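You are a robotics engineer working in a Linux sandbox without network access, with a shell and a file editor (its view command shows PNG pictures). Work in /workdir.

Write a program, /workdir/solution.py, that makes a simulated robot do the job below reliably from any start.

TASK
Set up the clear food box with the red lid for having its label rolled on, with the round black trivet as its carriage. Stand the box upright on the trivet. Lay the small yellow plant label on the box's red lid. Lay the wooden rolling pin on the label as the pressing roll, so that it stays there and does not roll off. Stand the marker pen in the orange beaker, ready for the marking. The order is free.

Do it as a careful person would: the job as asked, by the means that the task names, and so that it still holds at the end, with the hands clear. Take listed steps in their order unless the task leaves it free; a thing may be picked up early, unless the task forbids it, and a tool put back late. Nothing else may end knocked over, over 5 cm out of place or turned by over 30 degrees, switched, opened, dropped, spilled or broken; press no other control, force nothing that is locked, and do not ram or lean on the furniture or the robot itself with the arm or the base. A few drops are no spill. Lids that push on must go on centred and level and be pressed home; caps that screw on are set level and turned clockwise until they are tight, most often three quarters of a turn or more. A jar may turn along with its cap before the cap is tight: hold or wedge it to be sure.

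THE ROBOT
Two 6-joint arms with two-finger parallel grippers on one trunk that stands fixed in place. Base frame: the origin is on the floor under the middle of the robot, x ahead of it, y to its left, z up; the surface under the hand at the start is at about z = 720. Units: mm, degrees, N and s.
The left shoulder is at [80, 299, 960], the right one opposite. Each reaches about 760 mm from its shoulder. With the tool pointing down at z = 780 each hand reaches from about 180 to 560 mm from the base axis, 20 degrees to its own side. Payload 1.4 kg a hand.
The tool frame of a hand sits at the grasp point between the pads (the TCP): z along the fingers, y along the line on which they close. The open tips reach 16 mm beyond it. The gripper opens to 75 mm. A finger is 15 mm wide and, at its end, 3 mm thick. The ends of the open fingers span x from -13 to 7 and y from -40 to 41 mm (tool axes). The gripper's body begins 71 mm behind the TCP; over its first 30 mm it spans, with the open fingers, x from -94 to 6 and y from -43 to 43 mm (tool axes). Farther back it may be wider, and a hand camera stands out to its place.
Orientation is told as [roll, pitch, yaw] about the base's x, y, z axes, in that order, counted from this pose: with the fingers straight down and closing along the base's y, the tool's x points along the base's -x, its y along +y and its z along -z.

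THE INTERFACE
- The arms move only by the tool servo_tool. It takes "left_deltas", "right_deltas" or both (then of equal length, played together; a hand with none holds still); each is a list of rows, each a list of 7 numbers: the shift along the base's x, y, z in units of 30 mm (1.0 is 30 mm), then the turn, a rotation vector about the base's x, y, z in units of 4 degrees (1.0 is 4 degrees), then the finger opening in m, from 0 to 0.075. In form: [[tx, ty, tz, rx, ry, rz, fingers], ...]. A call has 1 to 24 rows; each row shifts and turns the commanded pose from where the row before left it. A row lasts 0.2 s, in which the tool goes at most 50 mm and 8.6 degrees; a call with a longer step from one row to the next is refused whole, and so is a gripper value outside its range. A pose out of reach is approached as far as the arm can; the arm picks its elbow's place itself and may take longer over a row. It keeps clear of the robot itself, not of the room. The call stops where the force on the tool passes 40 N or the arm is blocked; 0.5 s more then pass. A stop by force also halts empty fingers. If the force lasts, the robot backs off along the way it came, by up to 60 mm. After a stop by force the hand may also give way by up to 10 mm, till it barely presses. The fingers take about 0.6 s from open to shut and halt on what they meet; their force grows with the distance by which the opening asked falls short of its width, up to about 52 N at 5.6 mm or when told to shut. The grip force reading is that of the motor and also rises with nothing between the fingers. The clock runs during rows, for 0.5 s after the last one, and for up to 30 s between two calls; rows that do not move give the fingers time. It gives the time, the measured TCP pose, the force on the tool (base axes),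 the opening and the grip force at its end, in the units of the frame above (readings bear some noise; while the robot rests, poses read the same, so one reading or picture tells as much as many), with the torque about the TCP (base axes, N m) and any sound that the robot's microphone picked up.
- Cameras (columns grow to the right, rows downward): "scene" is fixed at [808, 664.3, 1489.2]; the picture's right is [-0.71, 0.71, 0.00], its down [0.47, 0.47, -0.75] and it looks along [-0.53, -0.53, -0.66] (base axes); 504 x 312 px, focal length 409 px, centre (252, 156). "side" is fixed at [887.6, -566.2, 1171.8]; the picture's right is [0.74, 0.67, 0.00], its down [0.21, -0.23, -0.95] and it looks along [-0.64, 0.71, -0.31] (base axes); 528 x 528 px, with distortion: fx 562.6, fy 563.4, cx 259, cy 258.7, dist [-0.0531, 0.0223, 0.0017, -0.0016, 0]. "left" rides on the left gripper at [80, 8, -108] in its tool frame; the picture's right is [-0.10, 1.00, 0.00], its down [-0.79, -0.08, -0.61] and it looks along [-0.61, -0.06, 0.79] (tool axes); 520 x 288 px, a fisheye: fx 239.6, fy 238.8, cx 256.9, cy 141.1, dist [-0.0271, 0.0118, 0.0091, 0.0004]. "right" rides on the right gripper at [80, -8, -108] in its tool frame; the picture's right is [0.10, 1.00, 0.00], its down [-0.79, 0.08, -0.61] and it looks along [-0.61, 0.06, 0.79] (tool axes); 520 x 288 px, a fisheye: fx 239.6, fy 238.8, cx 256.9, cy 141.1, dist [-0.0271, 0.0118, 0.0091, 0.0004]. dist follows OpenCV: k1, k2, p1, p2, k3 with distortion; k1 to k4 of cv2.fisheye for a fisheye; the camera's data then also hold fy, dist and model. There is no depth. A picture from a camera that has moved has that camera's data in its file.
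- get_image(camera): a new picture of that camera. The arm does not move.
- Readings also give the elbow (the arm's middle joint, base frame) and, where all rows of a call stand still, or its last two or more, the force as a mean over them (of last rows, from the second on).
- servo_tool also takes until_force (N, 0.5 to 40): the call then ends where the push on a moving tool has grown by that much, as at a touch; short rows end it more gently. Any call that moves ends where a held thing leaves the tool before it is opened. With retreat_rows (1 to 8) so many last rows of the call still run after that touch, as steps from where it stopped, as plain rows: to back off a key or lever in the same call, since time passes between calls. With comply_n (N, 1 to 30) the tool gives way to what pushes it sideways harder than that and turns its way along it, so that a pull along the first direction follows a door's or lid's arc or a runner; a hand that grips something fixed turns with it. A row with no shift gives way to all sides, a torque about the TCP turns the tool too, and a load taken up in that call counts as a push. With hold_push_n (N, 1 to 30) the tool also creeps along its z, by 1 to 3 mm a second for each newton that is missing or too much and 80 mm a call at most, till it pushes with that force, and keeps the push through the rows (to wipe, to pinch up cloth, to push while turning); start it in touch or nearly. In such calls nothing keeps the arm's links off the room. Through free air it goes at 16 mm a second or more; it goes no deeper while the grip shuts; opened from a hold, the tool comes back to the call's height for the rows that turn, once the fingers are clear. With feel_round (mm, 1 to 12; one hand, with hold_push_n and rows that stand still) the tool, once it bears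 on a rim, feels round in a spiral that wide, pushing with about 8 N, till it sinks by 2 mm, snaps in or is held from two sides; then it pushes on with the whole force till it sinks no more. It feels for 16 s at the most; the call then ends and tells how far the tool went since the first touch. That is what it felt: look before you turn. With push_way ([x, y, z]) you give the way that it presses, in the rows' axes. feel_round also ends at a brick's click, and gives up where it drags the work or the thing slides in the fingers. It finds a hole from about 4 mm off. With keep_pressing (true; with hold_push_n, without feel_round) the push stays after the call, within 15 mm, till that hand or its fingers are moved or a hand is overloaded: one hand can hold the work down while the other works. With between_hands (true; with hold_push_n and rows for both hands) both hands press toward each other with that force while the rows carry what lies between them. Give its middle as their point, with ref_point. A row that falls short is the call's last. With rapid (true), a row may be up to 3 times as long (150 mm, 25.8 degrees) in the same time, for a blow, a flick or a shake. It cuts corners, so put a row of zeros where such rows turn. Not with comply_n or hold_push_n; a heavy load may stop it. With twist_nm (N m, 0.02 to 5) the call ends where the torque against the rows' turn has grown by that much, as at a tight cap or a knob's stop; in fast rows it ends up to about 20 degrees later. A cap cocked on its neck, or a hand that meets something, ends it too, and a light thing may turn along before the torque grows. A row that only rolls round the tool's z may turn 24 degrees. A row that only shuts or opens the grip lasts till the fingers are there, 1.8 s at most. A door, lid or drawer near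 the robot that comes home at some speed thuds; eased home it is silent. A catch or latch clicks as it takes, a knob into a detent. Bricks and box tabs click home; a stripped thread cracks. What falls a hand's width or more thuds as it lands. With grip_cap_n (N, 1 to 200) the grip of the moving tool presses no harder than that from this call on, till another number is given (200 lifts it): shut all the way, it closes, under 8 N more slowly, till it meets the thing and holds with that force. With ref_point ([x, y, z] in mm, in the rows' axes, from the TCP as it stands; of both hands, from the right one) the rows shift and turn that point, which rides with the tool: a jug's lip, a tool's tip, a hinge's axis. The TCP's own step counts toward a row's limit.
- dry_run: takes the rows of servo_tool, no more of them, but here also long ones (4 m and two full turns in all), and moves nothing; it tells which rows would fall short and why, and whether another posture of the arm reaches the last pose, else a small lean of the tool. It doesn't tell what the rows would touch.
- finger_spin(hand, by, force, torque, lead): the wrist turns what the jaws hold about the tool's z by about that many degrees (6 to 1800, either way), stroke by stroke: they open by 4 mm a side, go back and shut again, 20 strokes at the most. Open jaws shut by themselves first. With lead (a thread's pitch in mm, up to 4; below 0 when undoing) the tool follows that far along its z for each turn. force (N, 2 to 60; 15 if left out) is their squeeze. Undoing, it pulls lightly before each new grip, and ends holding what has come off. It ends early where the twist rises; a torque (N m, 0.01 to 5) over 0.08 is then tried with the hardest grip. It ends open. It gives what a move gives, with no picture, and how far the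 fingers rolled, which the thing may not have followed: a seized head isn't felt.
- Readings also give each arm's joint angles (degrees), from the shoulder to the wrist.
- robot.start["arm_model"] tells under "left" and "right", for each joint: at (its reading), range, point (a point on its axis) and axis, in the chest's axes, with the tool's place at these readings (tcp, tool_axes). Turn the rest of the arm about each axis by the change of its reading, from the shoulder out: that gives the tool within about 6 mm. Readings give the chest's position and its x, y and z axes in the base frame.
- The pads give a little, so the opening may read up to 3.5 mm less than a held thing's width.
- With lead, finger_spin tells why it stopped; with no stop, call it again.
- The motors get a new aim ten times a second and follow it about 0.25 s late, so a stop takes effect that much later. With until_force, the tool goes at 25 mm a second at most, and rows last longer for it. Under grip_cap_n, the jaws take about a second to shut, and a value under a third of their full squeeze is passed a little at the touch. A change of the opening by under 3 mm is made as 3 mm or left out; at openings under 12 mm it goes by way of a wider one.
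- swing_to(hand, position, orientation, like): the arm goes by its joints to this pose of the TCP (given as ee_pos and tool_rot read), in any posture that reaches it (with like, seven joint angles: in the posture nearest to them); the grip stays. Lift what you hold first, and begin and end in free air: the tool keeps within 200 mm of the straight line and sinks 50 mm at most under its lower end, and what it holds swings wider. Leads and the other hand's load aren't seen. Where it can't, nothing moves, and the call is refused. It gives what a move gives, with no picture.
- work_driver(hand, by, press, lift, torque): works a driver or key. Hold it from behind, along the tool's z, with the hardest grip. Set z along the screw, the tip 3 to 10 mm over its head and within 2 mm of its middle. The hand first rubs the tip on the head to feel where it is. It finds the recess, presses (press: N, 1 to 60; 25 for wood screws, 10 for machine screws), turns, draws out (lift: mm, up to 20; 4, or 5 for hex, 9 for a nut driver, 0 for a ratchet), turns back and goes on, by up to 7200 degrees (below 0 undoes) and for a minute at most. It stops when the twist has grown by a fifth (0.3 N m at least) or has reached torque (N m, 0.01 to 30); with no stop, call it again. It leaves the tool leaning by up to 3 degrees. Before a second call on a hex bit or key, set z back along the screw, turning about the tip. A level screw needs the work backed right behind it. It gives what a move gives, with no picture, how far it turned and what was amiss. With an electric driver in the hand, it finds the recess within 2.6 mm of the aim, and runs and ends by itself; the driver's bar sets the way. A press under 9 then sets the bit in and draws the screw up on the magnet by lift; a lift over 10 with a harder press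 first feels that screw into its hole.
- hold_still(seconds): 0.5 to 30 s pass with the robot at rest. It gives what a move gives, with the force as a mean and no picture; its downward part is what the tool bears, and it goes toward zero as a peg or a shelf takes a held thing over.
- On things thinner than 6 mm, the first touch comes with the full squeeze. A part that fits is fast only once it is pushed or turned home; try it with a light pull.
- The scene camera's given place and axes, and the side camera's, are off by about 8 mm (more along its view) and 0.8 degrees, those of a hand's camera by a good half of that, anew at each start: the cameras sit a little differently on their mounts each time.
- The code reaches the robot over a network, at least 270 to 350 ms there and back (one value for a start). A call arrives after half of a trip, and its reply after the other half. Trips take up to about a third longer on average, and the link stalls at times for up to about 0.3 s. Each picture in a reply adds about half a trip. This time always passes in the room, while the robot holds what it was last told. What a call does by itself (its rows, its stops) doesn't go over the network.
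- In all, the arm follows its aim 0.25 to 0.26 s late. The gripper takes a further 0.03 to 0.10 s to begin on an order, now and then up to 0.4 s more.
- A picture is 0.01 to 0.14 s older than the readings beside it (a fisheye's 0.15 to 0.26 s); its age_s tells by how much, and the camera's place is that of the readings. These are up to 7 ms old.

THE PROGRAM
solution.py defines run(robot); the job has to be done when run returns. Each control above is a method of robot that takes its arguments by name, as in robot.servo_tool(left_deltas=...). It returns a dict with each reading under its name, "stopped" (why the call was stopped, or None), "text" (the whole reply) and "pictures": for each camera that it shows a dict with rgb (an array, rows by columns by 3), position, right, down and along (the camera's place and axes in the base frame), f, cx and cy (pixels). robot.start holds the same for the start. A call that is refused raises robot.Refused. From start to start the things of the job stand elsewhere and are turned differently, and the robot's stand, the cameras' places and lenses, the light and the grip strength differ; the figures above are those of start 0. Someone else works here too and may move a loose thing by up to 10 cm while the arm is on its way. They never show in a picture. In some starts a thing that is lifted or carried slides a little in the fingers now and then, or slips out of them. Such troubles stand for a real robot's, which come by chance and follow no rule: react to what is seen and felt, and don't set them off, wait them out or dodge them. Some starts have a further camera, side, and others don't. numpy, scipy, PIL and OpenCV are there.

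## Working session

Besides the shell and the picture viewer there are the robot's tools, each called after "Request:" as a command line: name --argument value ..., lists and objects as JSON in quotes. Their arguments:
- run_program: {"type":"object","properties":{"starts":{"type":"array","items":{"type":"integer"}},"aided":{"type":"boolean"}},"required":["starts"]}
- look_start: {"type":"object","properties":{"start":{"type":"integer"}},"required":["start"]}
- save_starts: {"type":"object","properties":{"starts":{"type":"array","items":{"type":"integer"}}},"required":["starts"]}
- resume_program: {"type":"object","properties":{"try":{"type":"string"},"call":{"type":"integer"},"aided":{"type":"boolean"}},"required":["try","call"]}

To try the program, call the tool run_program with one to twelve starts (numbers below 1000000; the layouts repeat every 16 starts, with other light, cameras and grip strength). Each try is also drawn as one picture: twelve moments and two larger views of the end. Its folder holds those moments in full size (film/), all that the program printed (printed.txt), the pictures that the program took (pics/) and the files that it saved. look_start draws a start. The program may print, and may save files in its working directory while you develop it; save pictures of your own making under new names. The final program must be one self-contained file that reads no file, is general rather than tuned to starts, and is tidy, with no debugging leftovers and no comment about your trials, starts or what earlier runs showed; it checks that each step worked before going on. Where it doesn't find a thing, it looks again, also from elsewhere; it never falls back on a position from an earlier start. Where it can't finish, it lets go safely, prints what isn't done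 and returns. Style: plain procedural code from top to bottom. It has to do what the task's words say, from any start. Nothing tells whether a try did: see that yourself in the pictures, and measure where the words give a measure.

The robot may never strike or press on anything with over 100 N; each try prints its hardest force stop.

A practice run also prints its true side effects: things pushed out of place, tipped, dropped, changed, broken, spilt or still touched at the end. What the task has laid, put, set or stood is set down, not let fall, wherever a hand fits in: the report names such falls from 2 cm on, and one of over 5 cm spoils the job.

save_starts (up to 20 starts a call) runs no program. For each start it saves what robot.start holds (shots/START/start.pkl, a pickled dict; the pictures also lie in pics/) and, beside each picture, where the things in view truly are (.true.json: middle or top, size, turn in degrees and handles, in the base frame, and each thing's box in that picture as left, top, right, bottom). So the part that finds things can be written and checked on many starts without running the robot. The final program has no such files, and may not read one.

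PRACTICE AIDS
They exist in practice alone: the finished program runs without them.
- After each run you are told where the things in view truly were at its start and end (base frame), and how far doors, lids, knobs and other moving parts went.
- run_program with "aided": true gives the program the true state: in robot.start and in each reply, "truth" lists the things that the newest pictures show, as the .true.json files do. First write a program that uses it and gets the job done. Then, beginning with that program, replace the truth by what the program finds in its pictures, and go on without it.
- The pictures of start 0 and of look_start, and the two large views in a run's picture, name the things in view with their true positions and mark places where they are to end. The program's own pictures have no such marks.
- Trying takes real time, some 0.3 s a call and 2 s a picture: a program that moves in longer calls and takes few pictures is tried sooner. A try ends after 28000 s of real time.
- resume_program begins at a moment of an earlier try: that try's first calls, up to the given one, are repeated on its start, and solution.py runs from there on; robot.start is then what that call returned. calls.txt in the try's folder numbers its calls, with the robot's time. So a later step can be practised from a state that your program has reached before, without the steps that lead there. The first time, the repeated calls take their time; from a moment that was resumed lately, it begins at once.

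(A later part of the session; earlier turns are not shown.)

```bash
cd /workdir && sed -n 900,1400p solution.py
```

```text
def exert(forces):
    return play({hand: [true_joints(hand)] * 8 for hand in forces}, forces)


def grip(hand, gap, **options):
    world["gap"][hand] = gap
    return play({hand: [true_joints(hand)] * 6}, **options)


def joint_path(hand, stations, step):
    """Joint angles, row by row, through these stations."""
    path = [stations[0]]
    for a, b in zip(stations, stations[1:]):
        poses = [forward(hand, a + share * (b - a)) for share in np.linspace(0, 1, 9)]
        change = 8 * np.abs([difference(*pair) for pair in zip(poses, poses[1:])]).max(0)
        path += [a + share * (b - a) for share in shares_of(change, step) if np.abs(b - a).max() > 0.1]
    return path


def travel(hand, goal, step=32):
    """Go to a pose by the joints, rising on the way as far as is needed to keep clear of things."""
    start, around = tool_pose(hand), obstacles()
    load = {name: grip_of(name) for name, holder in world["held"].items() if holder == hand}
    first, last = true_joints(hand), inverse(hand, goal)
    if last is None:
        return False

    def room(pose):
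        return min([clearance(pose, hand_solids(round(max(read_gap(hand), world["gap"][hand]))), around)]
                   + [clearance(combine(pose, within), SOLIDS[name], around) for name, within in load.items()])

    def raised(pose, z):
        """Joints for a pose lifted to height z, or drawn in as well where the arm would not reach it."""
        inward = -level(bearing(hand, pose[0]))
        rise = max(z - pose[0][2], 0)
        tries = (inverse(hand, shifted(pose, rise * (UP + share * inward))) for share in (0, 0.5, 1))
        return next((joints for joints in tries if joints is not None), None)

    wanted, routes = min(28, 0.9 * min(room(start), room(goal)) - 2), []
    low, high = sorted((start[0][2], goal[0][2]))
    for z in sorted([high] + [low + rise for rise in (0, 30, 60, 100, 150, 210)]):
        stations = [joints for joints in (first, raised(start, z), raised(goal, z), last) if joints is not None]
        path = joint_path(hand, stations, step)
        routes.append((min(room(forward(hand, joints)) for joints in path), path))
        if routes[-1][0] >= wanted:
            break
    least, path = better(*routes)
    if least < min(wanted, 8):
        return False
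    return play({hand: path})


def park(hand, x=340, y=340, towards=-35, lean=25):
    """Lift a hand out of the cameras' way, to where its own camera overlooks the table."""
    out = 1 if hand == "left" else -1
    goal = np.array([x, y * out, 990.0]), leaning(towards * out, lean)
    if distance(tool_pose(hand), goal) > 30 and not travel(hand, goal):
        glide({hand: shifted(tool_pose(hand), 40 * UP)})
        travel(hand, goal)




# ---------------------------------------------------------------- carrying with one hand

SUPPORT = {"pen": "beaker", "box": "trivet", "label": "box", "pin": "box"}
WIDTH = {"pen": 17, "label": 11, "pin": 55.5}
OPENING = {"pen": 32, "label": 32, "pin": 74}
# The openings by which a thing is let go: small ones, lest a finger nudge it or drag the box.
LET_GO = {"pen": (21, 32), "label": (16,), "pin": (60, 74)}
SQUEEZE = {"pen": 30, "label": 8, "pin": 60}
WEIGHT = {"pen": 0, "label": 0, "pin": 5}
# The heights at which the hand stops to look as it lowers a thing; it is carried no higher than it has to be.
STAGES = {"pen": (140, 115, 70, 10), "label": (45, 25, 10), "pin": (12, 0)}
LIFT = 40
HOVER = {"pen": 2, "label": 2, "pin": 15}  # the height from which a thing is let go, or felt down if it is heavy
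# What the fingers may meet in taking or putting a thing.
TOUCHED = {"pen": ["pen", "table"], "label": ["label", "table", "stand", "box"],
           "pin": ["pin", "table", "box", "label"]}
# Below this ease it is better to lay a thing aside and take it in another grip.
FAIR = 0.55


def tip_height(tool, gap):
    return min(carried(tool, corners)[:, 2].min() for corners, _ in hand_solids(gap)[:2])


def pinch(name, along, axes, floor):
    """A grip at a point along a thing, as deep as may be with the open fingertips not below `floor`."""
    tool = np.array([along, 0.0, 0.0]), axes
    return backed(tool, max(floor - tip_height(tool, OPENING[name]), 0) / -axes[2, 2])


def pen_grips(sideways=(0,), alongs=(50,), leans=(-20, -10, 0), askews=(0,)):
    """Grips on the pen.  The usual ones lie near an end, so that it can be upended into the beaker."""
    return [pinch("pen", along * level(end)[0], leaning(end + askew, lean, side), -10)
            for side, along, lean, askew, end in itertools.product(sideways, alongs, leans, askews, (0, 180))]


def between_jaws(place, axes):
    """A thing's pose in tool axes, once the jaws have centred it and turned it square to themselves."""
    twist = turn(-np.degrees(np.arctan(axes[1, 0] / axes[1, 1])) * axes[:, 2])
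    return twist @ place * [1, 0, 1], twist @ axes


def any_pen_grips(askews):
    """Grips in which the pen can at least be laid aside, and in which the jaws swing it against nothing."""
    def room(pose):
        return clearance(pose, SOLIDS["pen"], around)

    pen, around = thing_pose("pen"), obstacles(["pen", "table"])
    holds = pen_grips((0, -10, 10, -20, 20), (0, -30, 30, -50, 50, -58, 58), (15, 0, 30, -15, 45), askews)
    least = min(room(pen) - 1, 3)
    return [hold for hold in holds if room(combine(combine(pen, hold), between_jaws(*invert(hold)))) > least]


def grips(name):
    """Poses of the tool, in a thing's own axes, in which it may be taken to its support."""
    if name == "pen":
        return pen_grips((0, -10, 10))
    if name == "label":
        return [pinch(name, 0, leaning(end, lean), -6) for lean in (30, 20, 40, 10, 0, 50, 60) for end in (0, 180)]
    return [pinch(name, 0, leaning(end, lean, sideways), -23)
            for sideways, lean, end in itertools.product((0, -10, 10, -20, 20), (15, 25, 0), (0, 180))]


def settings(name, hold):
    """Poses, in the axes of its support, in which a thing may be let go from this grip; the best come first.

    The label's head has to lie on the rim at one end of the lid: the pin, which lies along the lid
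    from rim to rim, then bears on it and has no slope to roll down.
    """
    if name == "pen":
        slants = [(turn([0, 0, towards]) @ turn([0, end * (90 - tilt), 0]), towards)
                  for tilt, towards, end in itertools.product((10, 20), range(0, 360, 20), (1, -1))]
        return [((67.5 * abs(axes[2, 0]) - 41) * UP - 4 * level(towards), axes) for axes, towards in slants]
    if name == "label":
        poses = [(72 * level(end) - HEAD[0] * level(end + askew), from_angles(roll, 0, end + askew))
                 for askew, roll, end in itertools.product(sorted(range(-40, 41, 10), key=abs), (0, -10, 10), (0, 180))]
        return [shifted(pose, (TOP - min(tip_height(combine(pose, hold), 16), -5)) * UP) for pose in poses]
    label = lying_on("label", "box")[0]
    return [(label * [0.7, 0.7, 0] + (TOP + HEIGHT[name] + HOVER[name]) * UP, from_angles(roll, 0, end))
            for roll, end in itertools.product((0, -10, 10, -20, 20), (0, 180))]


def lying_on(name, support):
    return combine(invert(thing_pose(support)), thing_pose(name))


def ease_of(hand, name, thing, hold, rise=LIFT):
    """How easily a hand has a thing at this pose in this grip, lifts it, and draws back from it."""
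    tool = combine(thing, hold)
    return ease(hand, [tool, shifted(tool, rise * UP), backed(tool, 80)], OPENING[name], TOUCHED[name])


def best_setting(hand, name, hold):
    """How easily a thing is put on its support from this grip, and in what pose."""
    best, options = (-9, None), settings(name, hold)
    for setting, drawback in zip(options, np.linspace(0, 0.45 if name == "label" else 0.1, len(options))):
        if best[0] < 1 - drawback:
            worth = ease_of(hand, name, combine(thing_pose(SUPPORT[name]), setting), hold, STAGES[name][0])
            best = better(best, (worth - drawback, setting))
    return best


def best_grip(name):
    """The hand and grip with which a thing is most easily both taken and put."""
    rated = [(ease_of(hand, name, thing_pose(name), hold), hand, hold)
             for hold, hand in itertools.product(grips(name), HANDS)]
    best = 0, None, None
    for worth, hand, hold in sorted(rated, key=lambda option: -option[0]):
        if min(worth, 0.9) > best[0]:
            best = better(best, (min(worth, best_setting(hand, name, hold)[0]), hand, hold))
    # A pen that lies awkwardly is taken in any grip; one that is hemmed in, even askew.
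    for enough, askews in ((FAIR, (0,)), (0.3, (-20, 20))):
        if name == "pen" and best[0] < enough:
            for hold, hand in itertools.product(any_pen_grips(askews), HANDS):
                if best[0] < 0.9:
                    best = better(best, (ease_of(hand, name, thing_pose(name), hold), hand, hold))
    return best[1:]


def better_rest(hand):
    """A free spot on the table for the held pen, from where it can be taken in a grip that suits the beaker."""
    home, around, held = world["taken_from"]["pen"], obstacles(["table"]), invert(grip_of("pen"))
    suiting = [(other, hold) for other, hold in itertools.product(HANDS, pen_grips())
               if best_setting(other, "pen", hold)[0] > FAIR + 0.1]
    best = FAIR, None
    for shift, angle in itertools.product(shifts((40, 80, 120), 60), range(0, 360, 20)):
        rest = home[0] + shift, turn([0, 0, angle])
        if suiting and best[0] < 0.9 and clearance(rest, SOLIDS["pen"], around) > 15:
            worth = ease_of(hand, "pen", rest, held)
            if worth > best[0]:
                worth = min(worth, max(ease_of(other, "pen", rest, hold) for other, hold in suiting))
                best = better(best, (worth, rest))
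    return best[1]


def lose(name):
    """A thing has left the hand and has to be sought; the pen first in the beaker, if it was over that."""
    over_beaker = name == "pen" and np.linalg.norm(lying_on("pen", "beaker")[0][:2]) < 45
    set_thing(name, world["taken_from"][name])
    world["lost"].add(name)
    if over_beaker:
        world["pen"] = "let go"
        del world["axes"][name]


def holds(hand, name):
    """Whether the thing is between the fingers.  If it has slipped out it counts as lost."""
    if name in world["held"] and abs(read_gap(hand) - WIDTH[name]) > 4:
        lose(name)
        exert({hand: np.zeros(3)})
    return name in world["held"]


def draw_back(hand, name):
    """Open the fingers and draw them straight back."""
    for gap in LET_GO[name]:
        if world["gap"][hand] < gap:
            grip(hand, gap)
    glide({hand: backed(tool_pose(hand), 60)}, 8)


def take(hand, name, hold):
    """Pick a thing up, and tell whether the hand now holds it."""
    def goal(back):
        return {hand: backed(combine(thing_pose(name), hold), back)}

    world["gap"][hand] = OPENING[name]
    if not (travel(hand, goal(90)[hand]) and confirm(name, hand) and glide(goal(35)) and confirm(name, hand)
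            and glide(goal(7), 7) and confirm(name, hand) and glide(goal(0), 4)):
        return False
    # Beside a label that lies flat the fingertips now bear on the surface; pressed harder they would not shut.
    if name != "label" or thing_pose(name)[0][2] > TABLE + STAND_HEIGHT - 3:
        settle(goal(0))
    if not grip(hand, 0, grip_cap_n=SQUEEZE[name]):
        grip(hand, 0)
    world["taken_from"][name], tool = thing_pose(name), tool_pose(hand)
    world["found_at"].setdefault(name, thing_pose(name))
    within = between_jaws(combine(invert(tool), thing_pose(name))[0], hold[1].T)
    set_thing(name, combine(tool, within), [2, 0.5, 2, 1.5, 3, 1.5], hand)
    if holds(hand, name):
        exert({hand: WEIGHT[name] * UP})
        glide({hand: shifted(tool_pose(hand), LIFT * UP)})
        check(look(hand), name)
    return holds(hand, name)


def put(hand, name, setting, support=None):
    """Set a held thing down in a pose on a support or on the table.  False if it had to stop on the way."""
    def goal(rise):
        thing = combine(thing_pose(support), setting) if support else setting
        return {hand: combine(shifted(thing, rise * UP), invert(grip_of(name)))}

    def sure():
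        unmoved = holds(hand, name) and confirm(support or name, hand)
        return unmoved and supports_ready(name) if support else holds(hand, name)

    rise, *lower = STAGES[name] if support else (LIFT, 20, 10)
    if not (travel(hand, goal(rise)[hand], 22) and sure()):
        return False
    for height in lower:
        if not (glide(goal(height), 8) and sure()):
            glide({hand: shifted(tool_pose(hand), (rise - height) * UP)})
            return False
    glide(goal(0), 4)
    settle(goal(0))
    if WEIGHT[name]:
        touch_down(hand, goal(-HOVER[name])[hand][0][2])
    if not holds(hand, name):
        return False
    place, axes = thing_pose(name)
    z = thing_pose(support)[0][2] + TOP + HEIGHT[name] if support else world["taken_from"][name][0][2]
    set_thing(name, (np.r_[place[:2], z], turn([0, 0, heading(axes[:, 0])])), [4, 4, 1, 0.5, 1.5, 4])
    if support == "beaker":
        lose(name)
    return True


def carry(name):
    """One attempt to bring the pen, the label or the pin to its place.  It ends with an empty hand."""
    hand, hold = best_grip(name)
    if not hand:
        return
    if take(hand, name, hold):
        rest, support = None, SUPPORT[name]
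        for _ in range(4):
            if not supports_ready(name):
                look_round([support])
            if not (holds(hand, name) and supports_ready(name)):
                break
            worth, setting = best_setting(hand, name, invert(grip_of(name)))
            rest = better_rest(hand) if name == "pen" and worth < FAIR else None
            if rest or worth < 0 or put(hand, name, setting, support):
                break
        for _ in range(2):
            if holds(hand, name):
                put(hand, name, shifted(rest or world["taken_from"][name], HOVER[name] * UP))
        if holds(hand, name):
            touch_down(hand, TABLE + HEIGHT[name])
            lose(name)
    draw_back(hand, name)


# ---------------------------------------------------------------- carrying the box between both hands

PUSH = 35  # how far the box is pushed at a time where one hand cannot reach it


def box_ease(hand, box, hold):
    tool = combine(box, hold)
    return ease(hand, [tool, shifted(tool, 25 * UP), backed(tool, 80)], 0, ["box"])


def lid_grips(hand):
    """Poses, in the box's axes, in which shut fingers bear on this hand's end of the lid, each with its ease.

    The corner of the fingertips that touches has to lie on the box's middle line, or the box would roll.
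    """
    out = 1 if hand == "left" else -1
    end = 0 if out * thing_pose("box")[1][1, 0] > 0 else 180
    options = []
    for towards, lean, sideways in ((90, 30, 25), (90, 30, 34), (75, 30, 28), (60, 30, 24), (90, 15, 24)):
        axes = leaning(end + 180 + out * towards, lean, -out * sideways)
        corners = block((-7, 5), (-3, 3), (16,)) @ axes.T
        touching = np.average(corners, axis=0, weights=np.exp(-corners @ level(end)))
        hold = 84 * level(end) - 10 * UP - touching, axes
        options.append((min(box_ease(hand, thing_pose("box"), hold), 0.8), hold))
    return options


def best_stand(choices):
    """How the box is to stand on the trivet, and each hand's grip for that, out of its choices.

    It is turned or set off the middle only where other things leave too little room for it, the hands or the pin.
    """
    around, best = obstacles(["table", "trivet", "box", "pin"]), (0, None, None)
    options = list(itertools.product(shifts((10, 20), 45), (0, -15, 15, -30, 30)))
    for rank, (shift, angle) in enumerate(options):
        stand = shift + (TOP + HEIGHT["box"]) * UP, turn([0, 0, angle]) @ world["taken_from"]["box"][1]
        box, drawback = shifted(stand, thing_pose("trivet")[0]), 0.3 * rank / len(options)
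        worth = min(FAIR, clearance(box, SOLIDS["box"], around) / 14,
                    clearance(shifted(box, (TOP + HEIGHT["pin"]) * UP), SOLIDS["pin"], around) / 14)
        hold = {}
        for hand in HANDS:
            if worth - drawback > best[0]:
                rated = [(min(limit, box_ease(hand, box, one)), one) for limit, one in choices[hand]]
                worth, hold[hand] = min(worth, better(*rated)[0]), better(*rated)[1]
        best = better(best, (worth - drawback, stand, hold))
    return best[1:]


def squeeze(box, hold):
    """The forces with which the hands bear the box at this pose."""
    return {hand: 0.4 * UP - 4 * np.sign(hold[hand][0][0]) * box[1][:, 0] for hand in HANDS}


def move_box(hold):
    """Lift the squeezed box and set it down on the trivet, or else where it stood."""
    def squeezed():
        return world["force"]["left"].any() and distance(*map(tool_pose, HANDS)) > distance(*hold.values()) - 20

    def bring(box, step):
        goals = {hand: combine(box, hold[hand]) for hand in HANDS}
        return squeezed() and glide(goals, step, squeeze(box, hold)) and squeezed()

    def over_trivet(rise):
        return shifted(stand, thing_pose("trivet")[0] + rise * UP)

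    def firm():
        """Whether the box is seen to hang level at both hands."""
        loosen("box", [3] * 6)
        views = look()
        check(views, "trivet")
        slid = max(distance(combine(thing_pose("box"), hold[hand]), tool_pose(hand)) for hand in HANDS)
        seen = backing([view["shares"] for view in views], "box") > 0.4
        return seen and slid < 8 and abs(thing_pose("box")[1][2, 1]) < 0.2

    rest = home = thing_pose("box")
    set_thing("box", home, GIVE["box"], "right")
    above = shifted(home, (TOP + HEIGHT["trivet"] + 20) * UP)
    if bring(shifted(home, 16 * UP), 5) and firm() and bring(above, 8) and firm():
        for _ in range(4):
            stand = "trivet" not in world["lost"] and best_stand({hand: [(1, hold[hand])] for hand in HANDS})[0]
            if not bring(over_trivet(20) if stand else above, 14):
                break
            if confirm("trivet") and stand and bring(over_trivet(8), 5) and confirm("trivet"):
                rest = over_trivet(0)
                break
        if rest is home:
            bring(above, 14)
    if bring(shifted(rest, -UP), 4):
        set_thing("box", (np.r_[thing_pose("box")[0][:2], rest[0][2]], rest[1]), [4, 4, 0.5, 0.2, 0.2, 4])
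    else:
        lose("box")


def pushing_grip(choices):
    """Where one hand cannot reach its end of the box, the grip with which the other can push the box nearer."""
    box, around = thing_pose("box"), obstacles(["table", "box"])
    for hand, other in itertools.permutations(HANDS):
        worth, hold = better(*choices[hand])
        pushed = shifted(box, -PUSH * np.sign(hold[0][0]) * box[1][:, 0])
        if worth > 0.2 > better(*choices[other])[0] and clearance(pushed, SOLIDS["box"], around) > 5:
            return {hand: hold}
    return None


def carry_box():
    """One attempt to stand the box on the trivet.  It is too wide for one hand, so both press on its lid's ends."""
    def outward(hand):
        return thing_pose("box")[1][:, 0] * np.sign(hold[hand][0][0])

    def beside(out, back):
        return {hand: backed(shifted(combine(thing_pose("box"), hold[hand]), out * outward(hand)), back)
                for hand in hold}

    world["taken_from"]["box"], world["gap"] = thing_pose("box"), dict.fromkeys(HANDS, 0)
    choices = {hand: lid_grips(hand) for hand in HANDS}
    hold = pushing_grip(choices) or best_stand(choices)[1]
    if not (hold and all(travel(hand, beside(10, 100)[hand]) for hand in hold) and confirm("box")):
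        return
    if glide(beside(10, 35)) and confirm("box") and glide(beside(9, 2), 7) and confirm("box"):
        settle(beside(7, 0))
        if len(hold) == 1:
            glide(beside(-PUSH, 0), 3)
            set_thing("box", shifted(thing_pose("box"), -PUSH * outward(*hold)), [8, 8, 0.5, 0.2, 0.2, 8])
        else:
            glide(beside(0, 0), 4)
            exert(squeeze(thing_pose("box"), hold))
            loosen("box", [3, 3, 0, 0, 0, 2])
            if confirm("box"):
                move_box({hand: combine(invert(thing_pose("box")), tool_pose(hand)) for hand in HANDS})
            exert(dict.fromkeys(HANDS, np.zeros(3)))
        glide({hand: shifted(tool_pose(hand), 12 * outward(hand)) for hand in hold}, 5)
    glide({hand: backed(tool_pose(hand), 60) for hand in hold})


# ---------------------------------------------------------------- the job

STEPS = {"pen": "the marker pen does not stand in the beaker", "box": "the box does not stand on the trivet",
         "label": "the label does not lie on the lid", "pin": "the rolling pin does not lie on the label"}


def in_place(name):
    if name == "pen":
        return world["pen"] == "in the beaker" and "beaker" not in world["lost"]
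    if {name, SUPPORT[name]} & world["lost"]:
        return False
    place = lying_on(name, SUPPORT[name])[0]
    if abs(place[2] - TOP - HEIGHT[name]) > 5:
        return False
    if name == "box":
        return np.linalg.norm(place[:2]) < 32
    if name == "pin" and "label" not in world["lost"] and abs(carried(lying_on("label", name), HEAD)[1]) > 27:
        return False
    return abs(place[0]) < 65 and abs(place[1]) < 32


def supports_ready(name):
    below = {"label": ["box"], "pin": ["box", "label"]}.get(name, [])
    return SUPPORT[name] not in world["lost"] and all(map(in_place, below))


def look_round(names):
    """Check where these things are, from other viewpoints too while one of them is not found."""
    for viewpoint in ((), (380, 160, 0, 10), (380, 440, 10, 10), (260, 240, -10, 0)):
        for hand in HANDS:
            park(hand, *viewpoint)
        views, missing = look(), False
        for name in names:
            if name == "pen" and world["pen"] == "let go" and name in world["lost"] and beaker_filled(views):
                world["pen"] = "in the beaker"
            if not (name == "pen" and in_place("pen") or name == "label" and in_place("pin")):
                check(views, name)
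                missing |= name in world["lost"]
        if not missing:
            break
    for hand in HANDS:
        park(hand)


def run(robot):
    begin(robot)
    tries = dict.fromkeys(STEPS, 0)
    while True:
        look_round(["trivet", "box", "beaker", "pin", "label", "pen"])
        undone = [name for name in STEPS if not in_place(name)]
        ready = [name for name in undone if tries[name] < 8 and name not in world["lost"] and supports_ready(name)]
        if not ready:
            break
        name = min(ready, key=lambda step: tries[step] // 4)
        tries[name] += 1
        if name == "box":
            carry_box()
        else:
            carry(name)
    print("Not done: " + "; ".join(STEPS[name] for name in undone) if undone else "Done.")
```

```bash
cd /workdir && cat build.py && tail -c 200 src/f_move.py | cat -A | tail -5 && cat > tidy.py <<'EOF'
import ast, re, collections
src=open('solution.py').read()
tree=ast.parse(src)
names=collections.Counter(n.id for n in ast.walk(tree) if isinstance(n,ast.Name) and isinstance(n.ctx,ast.Load))
for n in tree.body:
    if isinstance(n,ast.FunctionDef) and not names[n.name]: print('unused fn',n.name)
    if isinstance(n,ast.Assign):
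        for t in n.targets:
            if isinstance(t,ast.Name) and not names[t.id]: print('unused const',t.id)
    if isinstance(n,(ast.Import,ast.ImportFrom)):
        for a in n.names:
            if not names[(a.asname or a.name).split('.')[0]]: print('unused import',a.name)
for f in ast.walk(tree):
    if isinstance(f,ast.FunctionDef):
        loads={n.id for n in ast.walk(f) if isinstance(n,ast.Name) and isinstance(n.ctx,ast.Load)}
        stores={n.id for n in ast.walk(f) if isinstance(n,ast.Name) and isinstance(n.ctx,ast.Store)}
        args={a.arg for a in f.args.args}
        for s in (stores|args)-loads-{'_'}: print('unused local',f.name,s)
for i,l in enumerate(src.split('\n'),1):
    if len(l)>120: print('long',i,len(l))
    if l.rstrip()!=l: print('trailing',i)
if '\n\n\n\n' in src: print('blank run')
print(re.findall(r'open\(|pickle|truth|\.json|print\(',src))
EOF
python3 tidy.py
```

```text
import glob,sys
core=''.join(open(f).read() for f in sorted(glob.glob('/workdir/src/*.py'))).rstrip()+'\n'
open('/workdir/core.py','w').write(core)
mode=sys.argv[1] if len(sys.argv)>1 else 'dev'
if mode=='final': text=core
else: text=core+'\n\n'+(open(mode).read() if mode!='dev' else '')+open('/workdir/dev.py').read()
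open('/workdir/solution.py','w').write(text)
        travel(hand, goal)$
$
$
$
$
unused fn run
blank run
['print(']
```

```bash
cd /workdir && python3 - <<'EOF'
p='src/f_move.py'
s=open(p).read().rstrip()+'\n\n\n'
open(p,'w').write(s)
EOF
head -c 120 src/g_steps.py | cat -A | head -3; python3 build.py final && python3 tidy.py && md5sum solution.py && cp solution.py final_v1.py.txt
```

```text
# ---------------------------------------------------------------- carrying with one hand$
$
SUPPORT = {"pen": "beaker", "unused fn run
['print(']
189133ce55fc11983f5527a913d18748  solution.py
```

Request:
run_program --starts '[200,201,202,203,204,205,206,207]'

```text
start 200: the program ran to its end; ended at 429 s after 303 calls; force stops 0; side effects: none; picture: runs/047_start200/film.png
truly, at the start (base frame, mm): food box middle [490.0, -176.0, 750.0], turned -90.0 degrees; trivet middle [500.0, 4.0, 729.0], turned -90.0 degrees; plant label middle [600.0, 164.0, 813.0], turned -90.0 degrees; lid middle [490.0, -176.0, 779.0], turned -90.0 degrees; rolling pin middle [350.0, 14.0, 748.0], turned -90.0 degrees; marker pen middle [455.0, 304.0, 729.0], turned -116.0 degrees; orange beaker middle [638.0, 279.0, 778.0], turned 176.0 degrees; measuring jug middle [700.0, -337.0, 792.0], turned -110.0 degrees; hand scoop middle [715.0, -171.0, 741.0], turned -4.0 degrees; tumbler middle [600.0, 164.0, 766.0], turned -90.0 degrees; kitchen scale tare button middle [714.0, -41.0, 739.0], slid to -0.0 (shut 0.0, open 2.0)
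truly, at the end (base frame, mm): food box middle [505.0, 7.0, 768.0], turned -87.0 degrees; trivet middle [500.0, 4.0, 729.0], turned -90.0 degrees; plant label middle [507.0, -30.0, 806.0], turned -176.0 degrees; lid middle [505.0, 7.0, 797.0], turned -87.0 degrees; rolling pin middle [510.0, -20.0, 835.0], turned -87.0 degrees; marker pen middle [644.0, 289.0, 789.0], turned -151.0 degrees; orange beaker middle [637.0, 278.0, 778.0], turned 176.0 degrees; measuring jug middle [700.0, -337.0, 792.0], turned -110.0 degrees; tumbler middle [600.0, 164.0, 766.0], turned -90.0 degrees
truly, parts that move: kitchen scale tare button slides from 0 (shut) to 2 (open) mm: -0 at the start, -0 to -0 on the way, -0 at the end
Done.

start 201: the program ran to its end; ended at 428 s after 292 calls; force stops 0; side effects: none; picture: runs/047_start201/film.png
truly, at the start (base frame, mm): food box middle [440.0, -147.0, 750.0], turned -90.0 degrees; trivet middle [453.0, 48.0, 729.0], turned 1.0 degrees; plant label middle [550.0, 193.0, 813.0], turned -90.0 degrees; lid middle [440.0, -147.0, 779.0], turned -90.0 degrees; rolling pin middle [294.0, 59.0, 748.0], turned 89.0 degrees; marker pen middle [431.0, 263.0, 729.0], turned 82.0 degrees; orange beaker middle [457.0, 422.0, 778.0], turned 93.0 degrees; measuring jug middle [650.0, -307.0, 792.0], turned -110.0 degrees; hand scoop middle [665.0, -142.0, 741.0], turned -4.0 degrees; tumbler middle [550.0, 193.0, 766.0], turned -90.0 degrees; kitchen scale tare button middle [664.0, -12.0, 739.0], slid to -0.0 (shut 0.0, open 2.0)
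truly, at the end (base frame, mm): food box middle [456.0, 49.0, 768.0], turned -88.0 degrees; trivet middle [453.0, 48.0, 729.0], turned 1.0 degrees; plant label middle [458.0, 10.0, 806.0], turned -179.0 degrees; lid middle [456.0, 49.0, 797.0], turned -88.0 degrees; rolling pin middle [458.0, 23.0, 835.0], turned 91.0 degrees; marker pen middle [464.0, 436.0, 790.0], turned -129.0 degrees; orange beaker middle [457.0, 422.0, 778.0], turned 93.0 degrees; tumbler middle [550.0, 193.0, 766.0], turned -90.0 degrees; measuring jug middle [650.0, -307.0, 792.0], turned -110.0 degrees; blue canister cap middle [759.0, 368.0, 907.0], turned -87.0 degrees; hand scoop middle [665.0, -142.0, 741.0], turned -4.0 degrees
truly, parts that move: kitchen scale tare button slides from 0 (shut) to 2 (open) mm: -0 at the start, -0 to -0 on the way, -0 at the end
Done.

start 202: the program ran to its end; ended at 406 s after 298 calls; force stops 0; side effects: none; picture: runs/047_start202/film.png
truly, at the start (base frame, mm): food box middle [540.0, -169.0, 750.0], turned -90.0 degrees; trivet middle [541.0, 28.0, 729.0], turned -89.0 degrees; plant label middle [650.0, 171.0, 813.0], turned -90.0 degrees; lid middle [540.0, -169.0, 779.0], turned -90.0 degrees; rolling pin middle [381.0, -15.0, 748.0], turned -93.0 degrees; marker pen middle [495.0, 215.0, 729.0], turned -70.0 degrees; orange beaker middle [628.0, 312.0, 778.0], turned 64.0 degrees
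truly, at the end (base frame, mm): food box middle [544.0, 29.0, 768.0], turned -87.0 degrees; trivet middle [541.0, 28.0, 729.0], turned -89.0 degrees; plant label middle [548.0, -8.0, 806.0], turned -177.0 degrees; lid middle [544.0, 29.0, 797.0], turned -87.0 degrees; rolling pin middle [548.0, 4.0, 835.0], turned -87.0 degrees; marker pen middle [644.0, 314.0, 790.0], turned 15.0 degrees; orange beaker middle [629.0, 312.0, 778.0], turned 64.0 degrees; tumbler middle [650.0, 171.0, 766.0], turned -90.0 degrees
truly, parts that move: kitchen scale tare button slides from 0 (shut) to 2 (open) mm: -0 at the start, -0 to -0 on the way, -0 at the end
Done.

start 203: the program ran to its end; ended at 512 s after 362 calls; force stops 0; side effects: none; picture: runs/047_start203/film.png
truly, at the start (base frame, mm): food box middle [473.0, -290.0, 750.0], turned -90.0 degrees; trivet middle [483.0, -110.0, 729.0], turned -90.0 degrees; plant label middle [583.0, 50.0, 813.0], turned -90.0 degrees; lid middle [473.0, -290.0, 779.0], turned -90.0 degrees; rolling pin middle [333.0, -100.0, 748.0], turned -90.0 degrees; marker pen middle [407.0, 88.0, 729.0], turned -111.0 degrees; orange beaker middle [438.0, 268.0, 778.0], turned -154.0 degrees; tumbler middle [583.0, 50.0, 766.0], turned -90.0 degrees
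truly, at the end (base frame, mm): food box middle [487.0, -111.0, 768.0], turned -91.0 degrees; trivet middle [483.0, -110.0, 729.0], turned -90.0 degrees; plant label middle [480.0, -145.0, 806.0], turned -170.0 degrees; lid middle [487.0, -111.0, 797.0], turned -91.0 degrees; rolling pin middle [478.0, -138.0, 834.0], turned -91.0 degrees; marker pen middle [451.0, 258.0, 790.0], turned 142.0 degrees; orange beaker middle [438.0, 268.0, 778.0], turned -154.0 degrees; measuring jug middle [683.0, -450.0, 792.0], turned -110.0 degrees; tumbler middle [583.0, 50.0, 766.0], turned -90.0 degrees; hand scoop middle [698.0, -285.0, 741.0], turned -4.0 degrees
truly, parts that move: kitchen scale tare button slides from 0 (shut) to 2 (open) mm: -0 at the start, -0 to -0 on the way, -0 at the end
Done.

start 204: the program ran to its end; ended at 564 s after 399 calls; force stops 0; side effects: none; picture: runs/047_start204/film.png
truly, at the start (base frame, mm): food box middle [440.0, -138.0, 750.0], turned -90.0 degrees; trivet middle [450.0, 42.0, 729.0], turned -90.0 degrees; plant label middle [550.0, 202.0, 813.0], turned -90.0 degrees; lid middle [440.0, -138.0, 779.0], turned -90.0 degrees; rolling pin middle [300.0, 52.0, 748.0], turned -90.0 degrees; marker pen middle [423.0, 258.0, 729.0], turned -13.0 degrees; orange beaker middle [450.0, 366.0, 778.0], turned -131.0 degrees; measuring jug middle [650.0, -299.0, 792.0], turned -110.0 degrees; hand scoop middle [665.0, -133.0, 741.0], turned -4.0 degrees; tumbler middle [550.0, 202.0, 766.0], turned -90.0 degrees; kitchen scale tare button middle [664.0, -3.0, 739.0], slid to -0.0 (shut 0.0, open 2.0)
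truly, at the end (base frame, mm): food box middle [455.0, 42.0, 768.0], turned -89.0 degrees; trivet middle [450.0, 42.0, 729.0], turned -90.0 degrees; plant label middle [457.0, 3.0, 806.0], turned -179.0 degrees; lid middle [455.0, 42.0, 797.0], turned -89.0 degrees; rolling pin middle [454.0, 22.0, 834.0], turned -88.0 degrees; marker pen middle [458.0, 357.0, 790.0], turned -39.0 degrees; orange beaker middle [451.0, 365.0, 778.0], turned -131.0 degrees; tumbler middle [550.0, 202.0, 766.0], turned -90.0 degrees; measuring jug middle [650.0, -299.0, 792.0], turned -110.0 degrees; blue canister cap middle [759.0, 377.0, 907.0], turned -87.0 degrees
truly, parts that move: kitchen scale tare button slides from 0 (shut) to 2 (open) mm: -0 at the start, -0 to -0 on the way, -0 at the end
Done.

start 205: the program ran to its end; ended at 613 s after 415 calls; force stops 0; side effects: none; picture: runs/047_start205/film.png
truly, at the start (base frame, mm): food box middle [540.0, -186.0, 750.0], turned -90.0 degrees; trivet middle [550.0, -6.0, 729.0], turned -90.0 degrees; plant label middle [650.0, 154.0, 813.0], turned -90.0 degrees; lid middle [540.0, -186.0, 779.0], turned -90.0 degrees; rolling pin middle [381.0, 75.0, 748.0], turned 92.0 degrees; marker pen middle [521.0, 251.0, 729.0], turned -149.0 degrees; orange beaker middle [673.0, 272.0, 778.0], turned 53.0 degrees; measuring jug middle [750.0, -346.0, 792.0], turned -110.0 degrees; hand scoop middle [765.0, -181.0, 741.0], turned -4.0 degrees; tumbler middle [650.0, 154.0, 766.0], turned -90.0 degrees
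truly, at the end (base frame, mm): food box middle [552.0, -5.0, 768.0], turned -88.0 degrees; trivet middle [550.0, -6.0, 729.0], turned -90.0 degrees; plant label middle [543.0, -43.0, 806.0], turned -157.0 degrees; lid middle [552.0, -5.0, 797.0], turned -88.0 degrees; rolling pin middle [550.0, -36.0, 834.0], turned 91.0 degrees; marker pen middle [682.0, 282.0, 789.0], turned 41.0 degrees; orange beaker middle [673.0, 272.0, 778.0], turned 53.0 degrees; tumbler middle [650.0, 154.0, 766.0], turned -90.0 degrees
truly, parts that move: kitchen scale tare button slides from 0 (shut) to 2 (open) mm: -0 at the start, -0 to -0 on the way, -0 at the end
Done.

start 206: the program ran to its end; ended at 423 s after 294 calls; force stops 0; side effects: none; picture: runs/047_start206/film.png
truly, at the start (base frame, mm): food box middle [440.0, -148.0, 750.0], turned -90.0 degrees; trivet middle [450.0, 32.0, 729.0], turned -90.0 degrees; plant label middle [550.0, 192.0, 813.0], turned -90.0 degrees; lid middle [440.0, -148.0, 779.0], turned -90.0 degrees; rolling pin middle [317.0, -49.0, 748.0], turned -90.0 degrees; marker pen middle [312.0, 235.0, 729.0], turned 146.0 degrees; orange beaker middle [447.0, 361.0, 778.0], turned 111.0 degrees; tumbler middle [550.0, 192.0, 766.0], turned -90.0 degrees; measuring jug middle [650.0, -308.0, 792.0], turned -110.0 degrees
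truly, at the end (base frame, mm): food box middle [453.0, 32.0, 768.0], turned -90.0 degrees; trivet middle [450.0, 32.0, 729.0], turned -90.0 degrees; plant label middle [451.0, -4.0, 806.0], turned 180.0 degrees; lid middle [453.0, 32.0, 797.0], turned -90.0 degrees; rolling pin middle [445.0, 3.0, 835.0], turned -90.0 degrees; marker pen middle [461.0, 372.0, 790.0], turned -147.0 degrees; orange beaker middle [448.0, 361.0, 778.0], turned 111.0 degrees; tumbler middle [550.0, 192.0, 766.0], turned -90.0 degrees; measuring jug middle [650.0, -308.0, 792.0], turned -110.0 degrees; blue canister cap middle [759.0, 368.0, 907.0], turned -87.0 degrees
truly, parts that move: kitchen scale tare button slides from 0 (shut) to 2 (open) mm: -0 at the start, -0 to -0 on the way, -0 at the end
Done.

start 207: the program ran to its end; ended at 457 s after 322 calls; force stops 0; side effects: none; picture: runs/047_start207/film.png
truly, at the start (base frame, mm): food box middle [540.0, -177.0, 750.0], turned -90.0 degrees; trivet middle [550.0, 3.0, 729.0], turned -90.0 degrees; plant label middle [650.0, 163.0, 813.0], turned -90.0 degrees; lid middle [540.0, -177.0, 779.0], turned -90.0 degrees; rolling pin middle [385.0, 48.0, 748.0], turned -94.0 degrees; marker pen middle [519.0, 210.0, 729.0], turned 64.0 degrees; orange beaker middle [676.0, 283.0, 778.0], turned 83.0 degrees
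truly, at the end (base frame, mm): food box middle [551.0, 3.0, 768.0], turned -89.0 degrees; trivet middle [550.0, 3.0, 729.0], turned -90.0 degrees; plant label middle [546.0, -34.0, 806.0], turned -169.0 degrees; lid middle [551.0, 3.0, 797.0], turned -89.0 degrees; rolling pin middle [541.0, -29.0, 835.0], turned -90.0 degrees; marker pen middle [685.0, 288.0, 789.0], turned 15.0 degrees; orange beaker middle [676.0, 283.0, 778.0], turned 83.0 degrees; tumbler middle [650.0, 163.0, 766.0], turned -90.0 degrees
truly, parts that move: kitchen scale tare button slides from 0 (shut) to 2 (open) mm: -0 at the start, -0 to -0 on the way, -0 at the end
Done.
```

View /workdir/runs/047_start205/film.png

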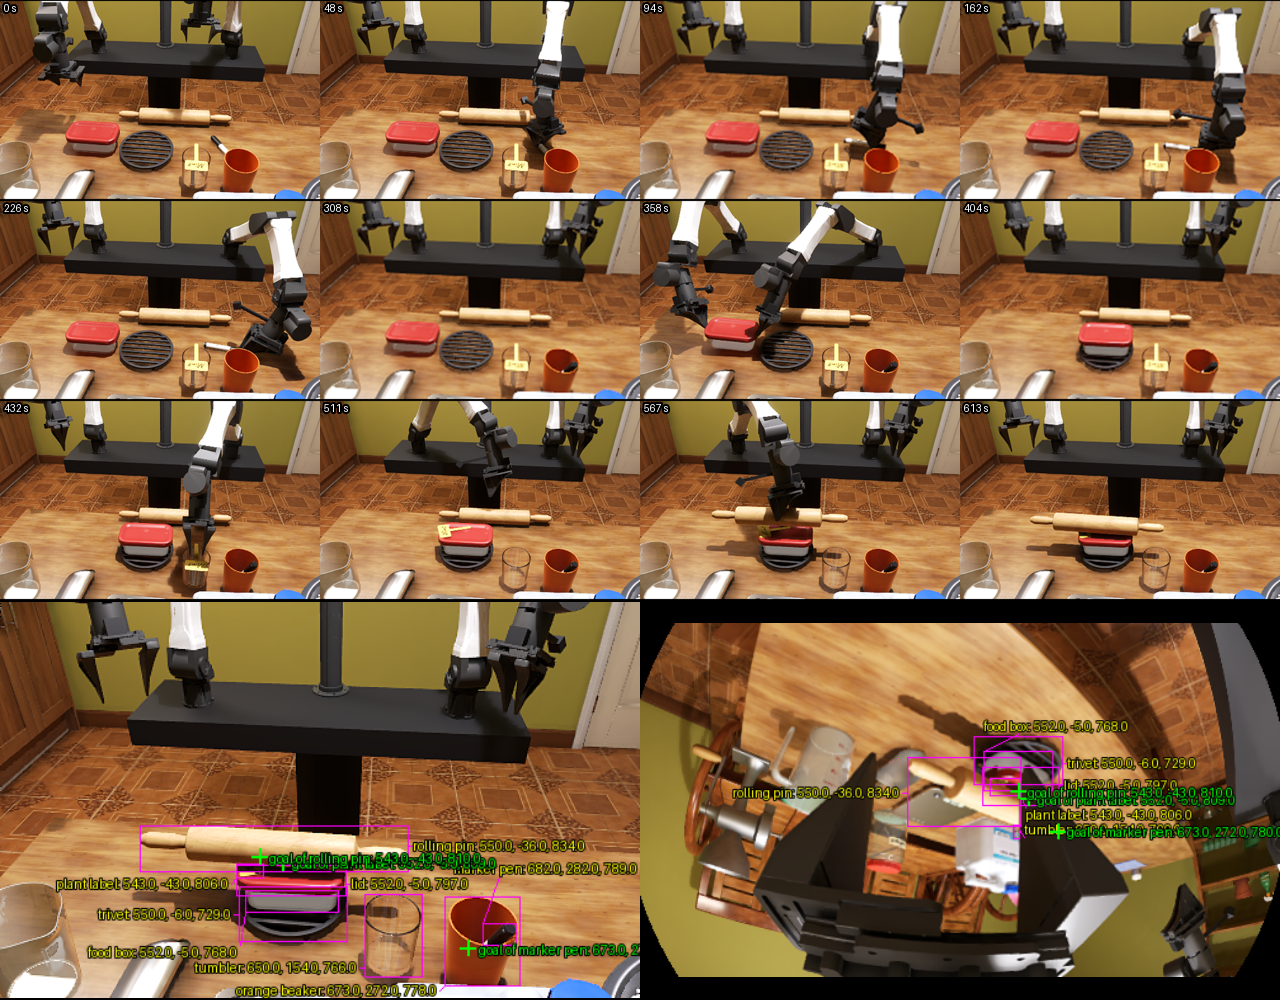

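```bash
cd /workdir && ls runs/047_start205 runs/047_start205/film && head -30 runs/047_start205/calls.txt
```

```text
runs/047_start205:
calls.txt
film
film.png
pics
printed.txt
solution.py

runs/047_start205/film:
00_0s.png
01_48s.png
02_94s.png
03_162s.png
04_226s.png
05_308s.png
06_358s.png
07_404s.png
08_432s.png
09_511s.png
10_567s.png
11_613s.png
1 3.5 s servo_tool
2 7.0 s servo_tool
3 7.3 s get_image
4 7.8 s get_image
5 8.6 s get_image
6 9.1 s get_image
7 9.8 s get_image
8 10.3 s get_image
9 31.1 s servo_tool
10 31.4 s get_image
11 31.9 s get_image
12 32.5 s get_image
13 33.0 s get_image
14 33.6 s get_image
15 34.2 s get_image
16 38.4 s servo_tool
17 38.7 s get_image
18 39.2 s get_image
19 39.9 s get_image
20 40.4 s get_image
21 41.1 s get_image
22 41.6 s get_image
23 45.0 s servo_tool
24 45.4 s get_image
25 45.8 s get_image
26 46.5 s get_image
27 47.0 s get_image
28 47.6 s get_image
29 48.1 s get_image
30 53.2 s servo_tool
```

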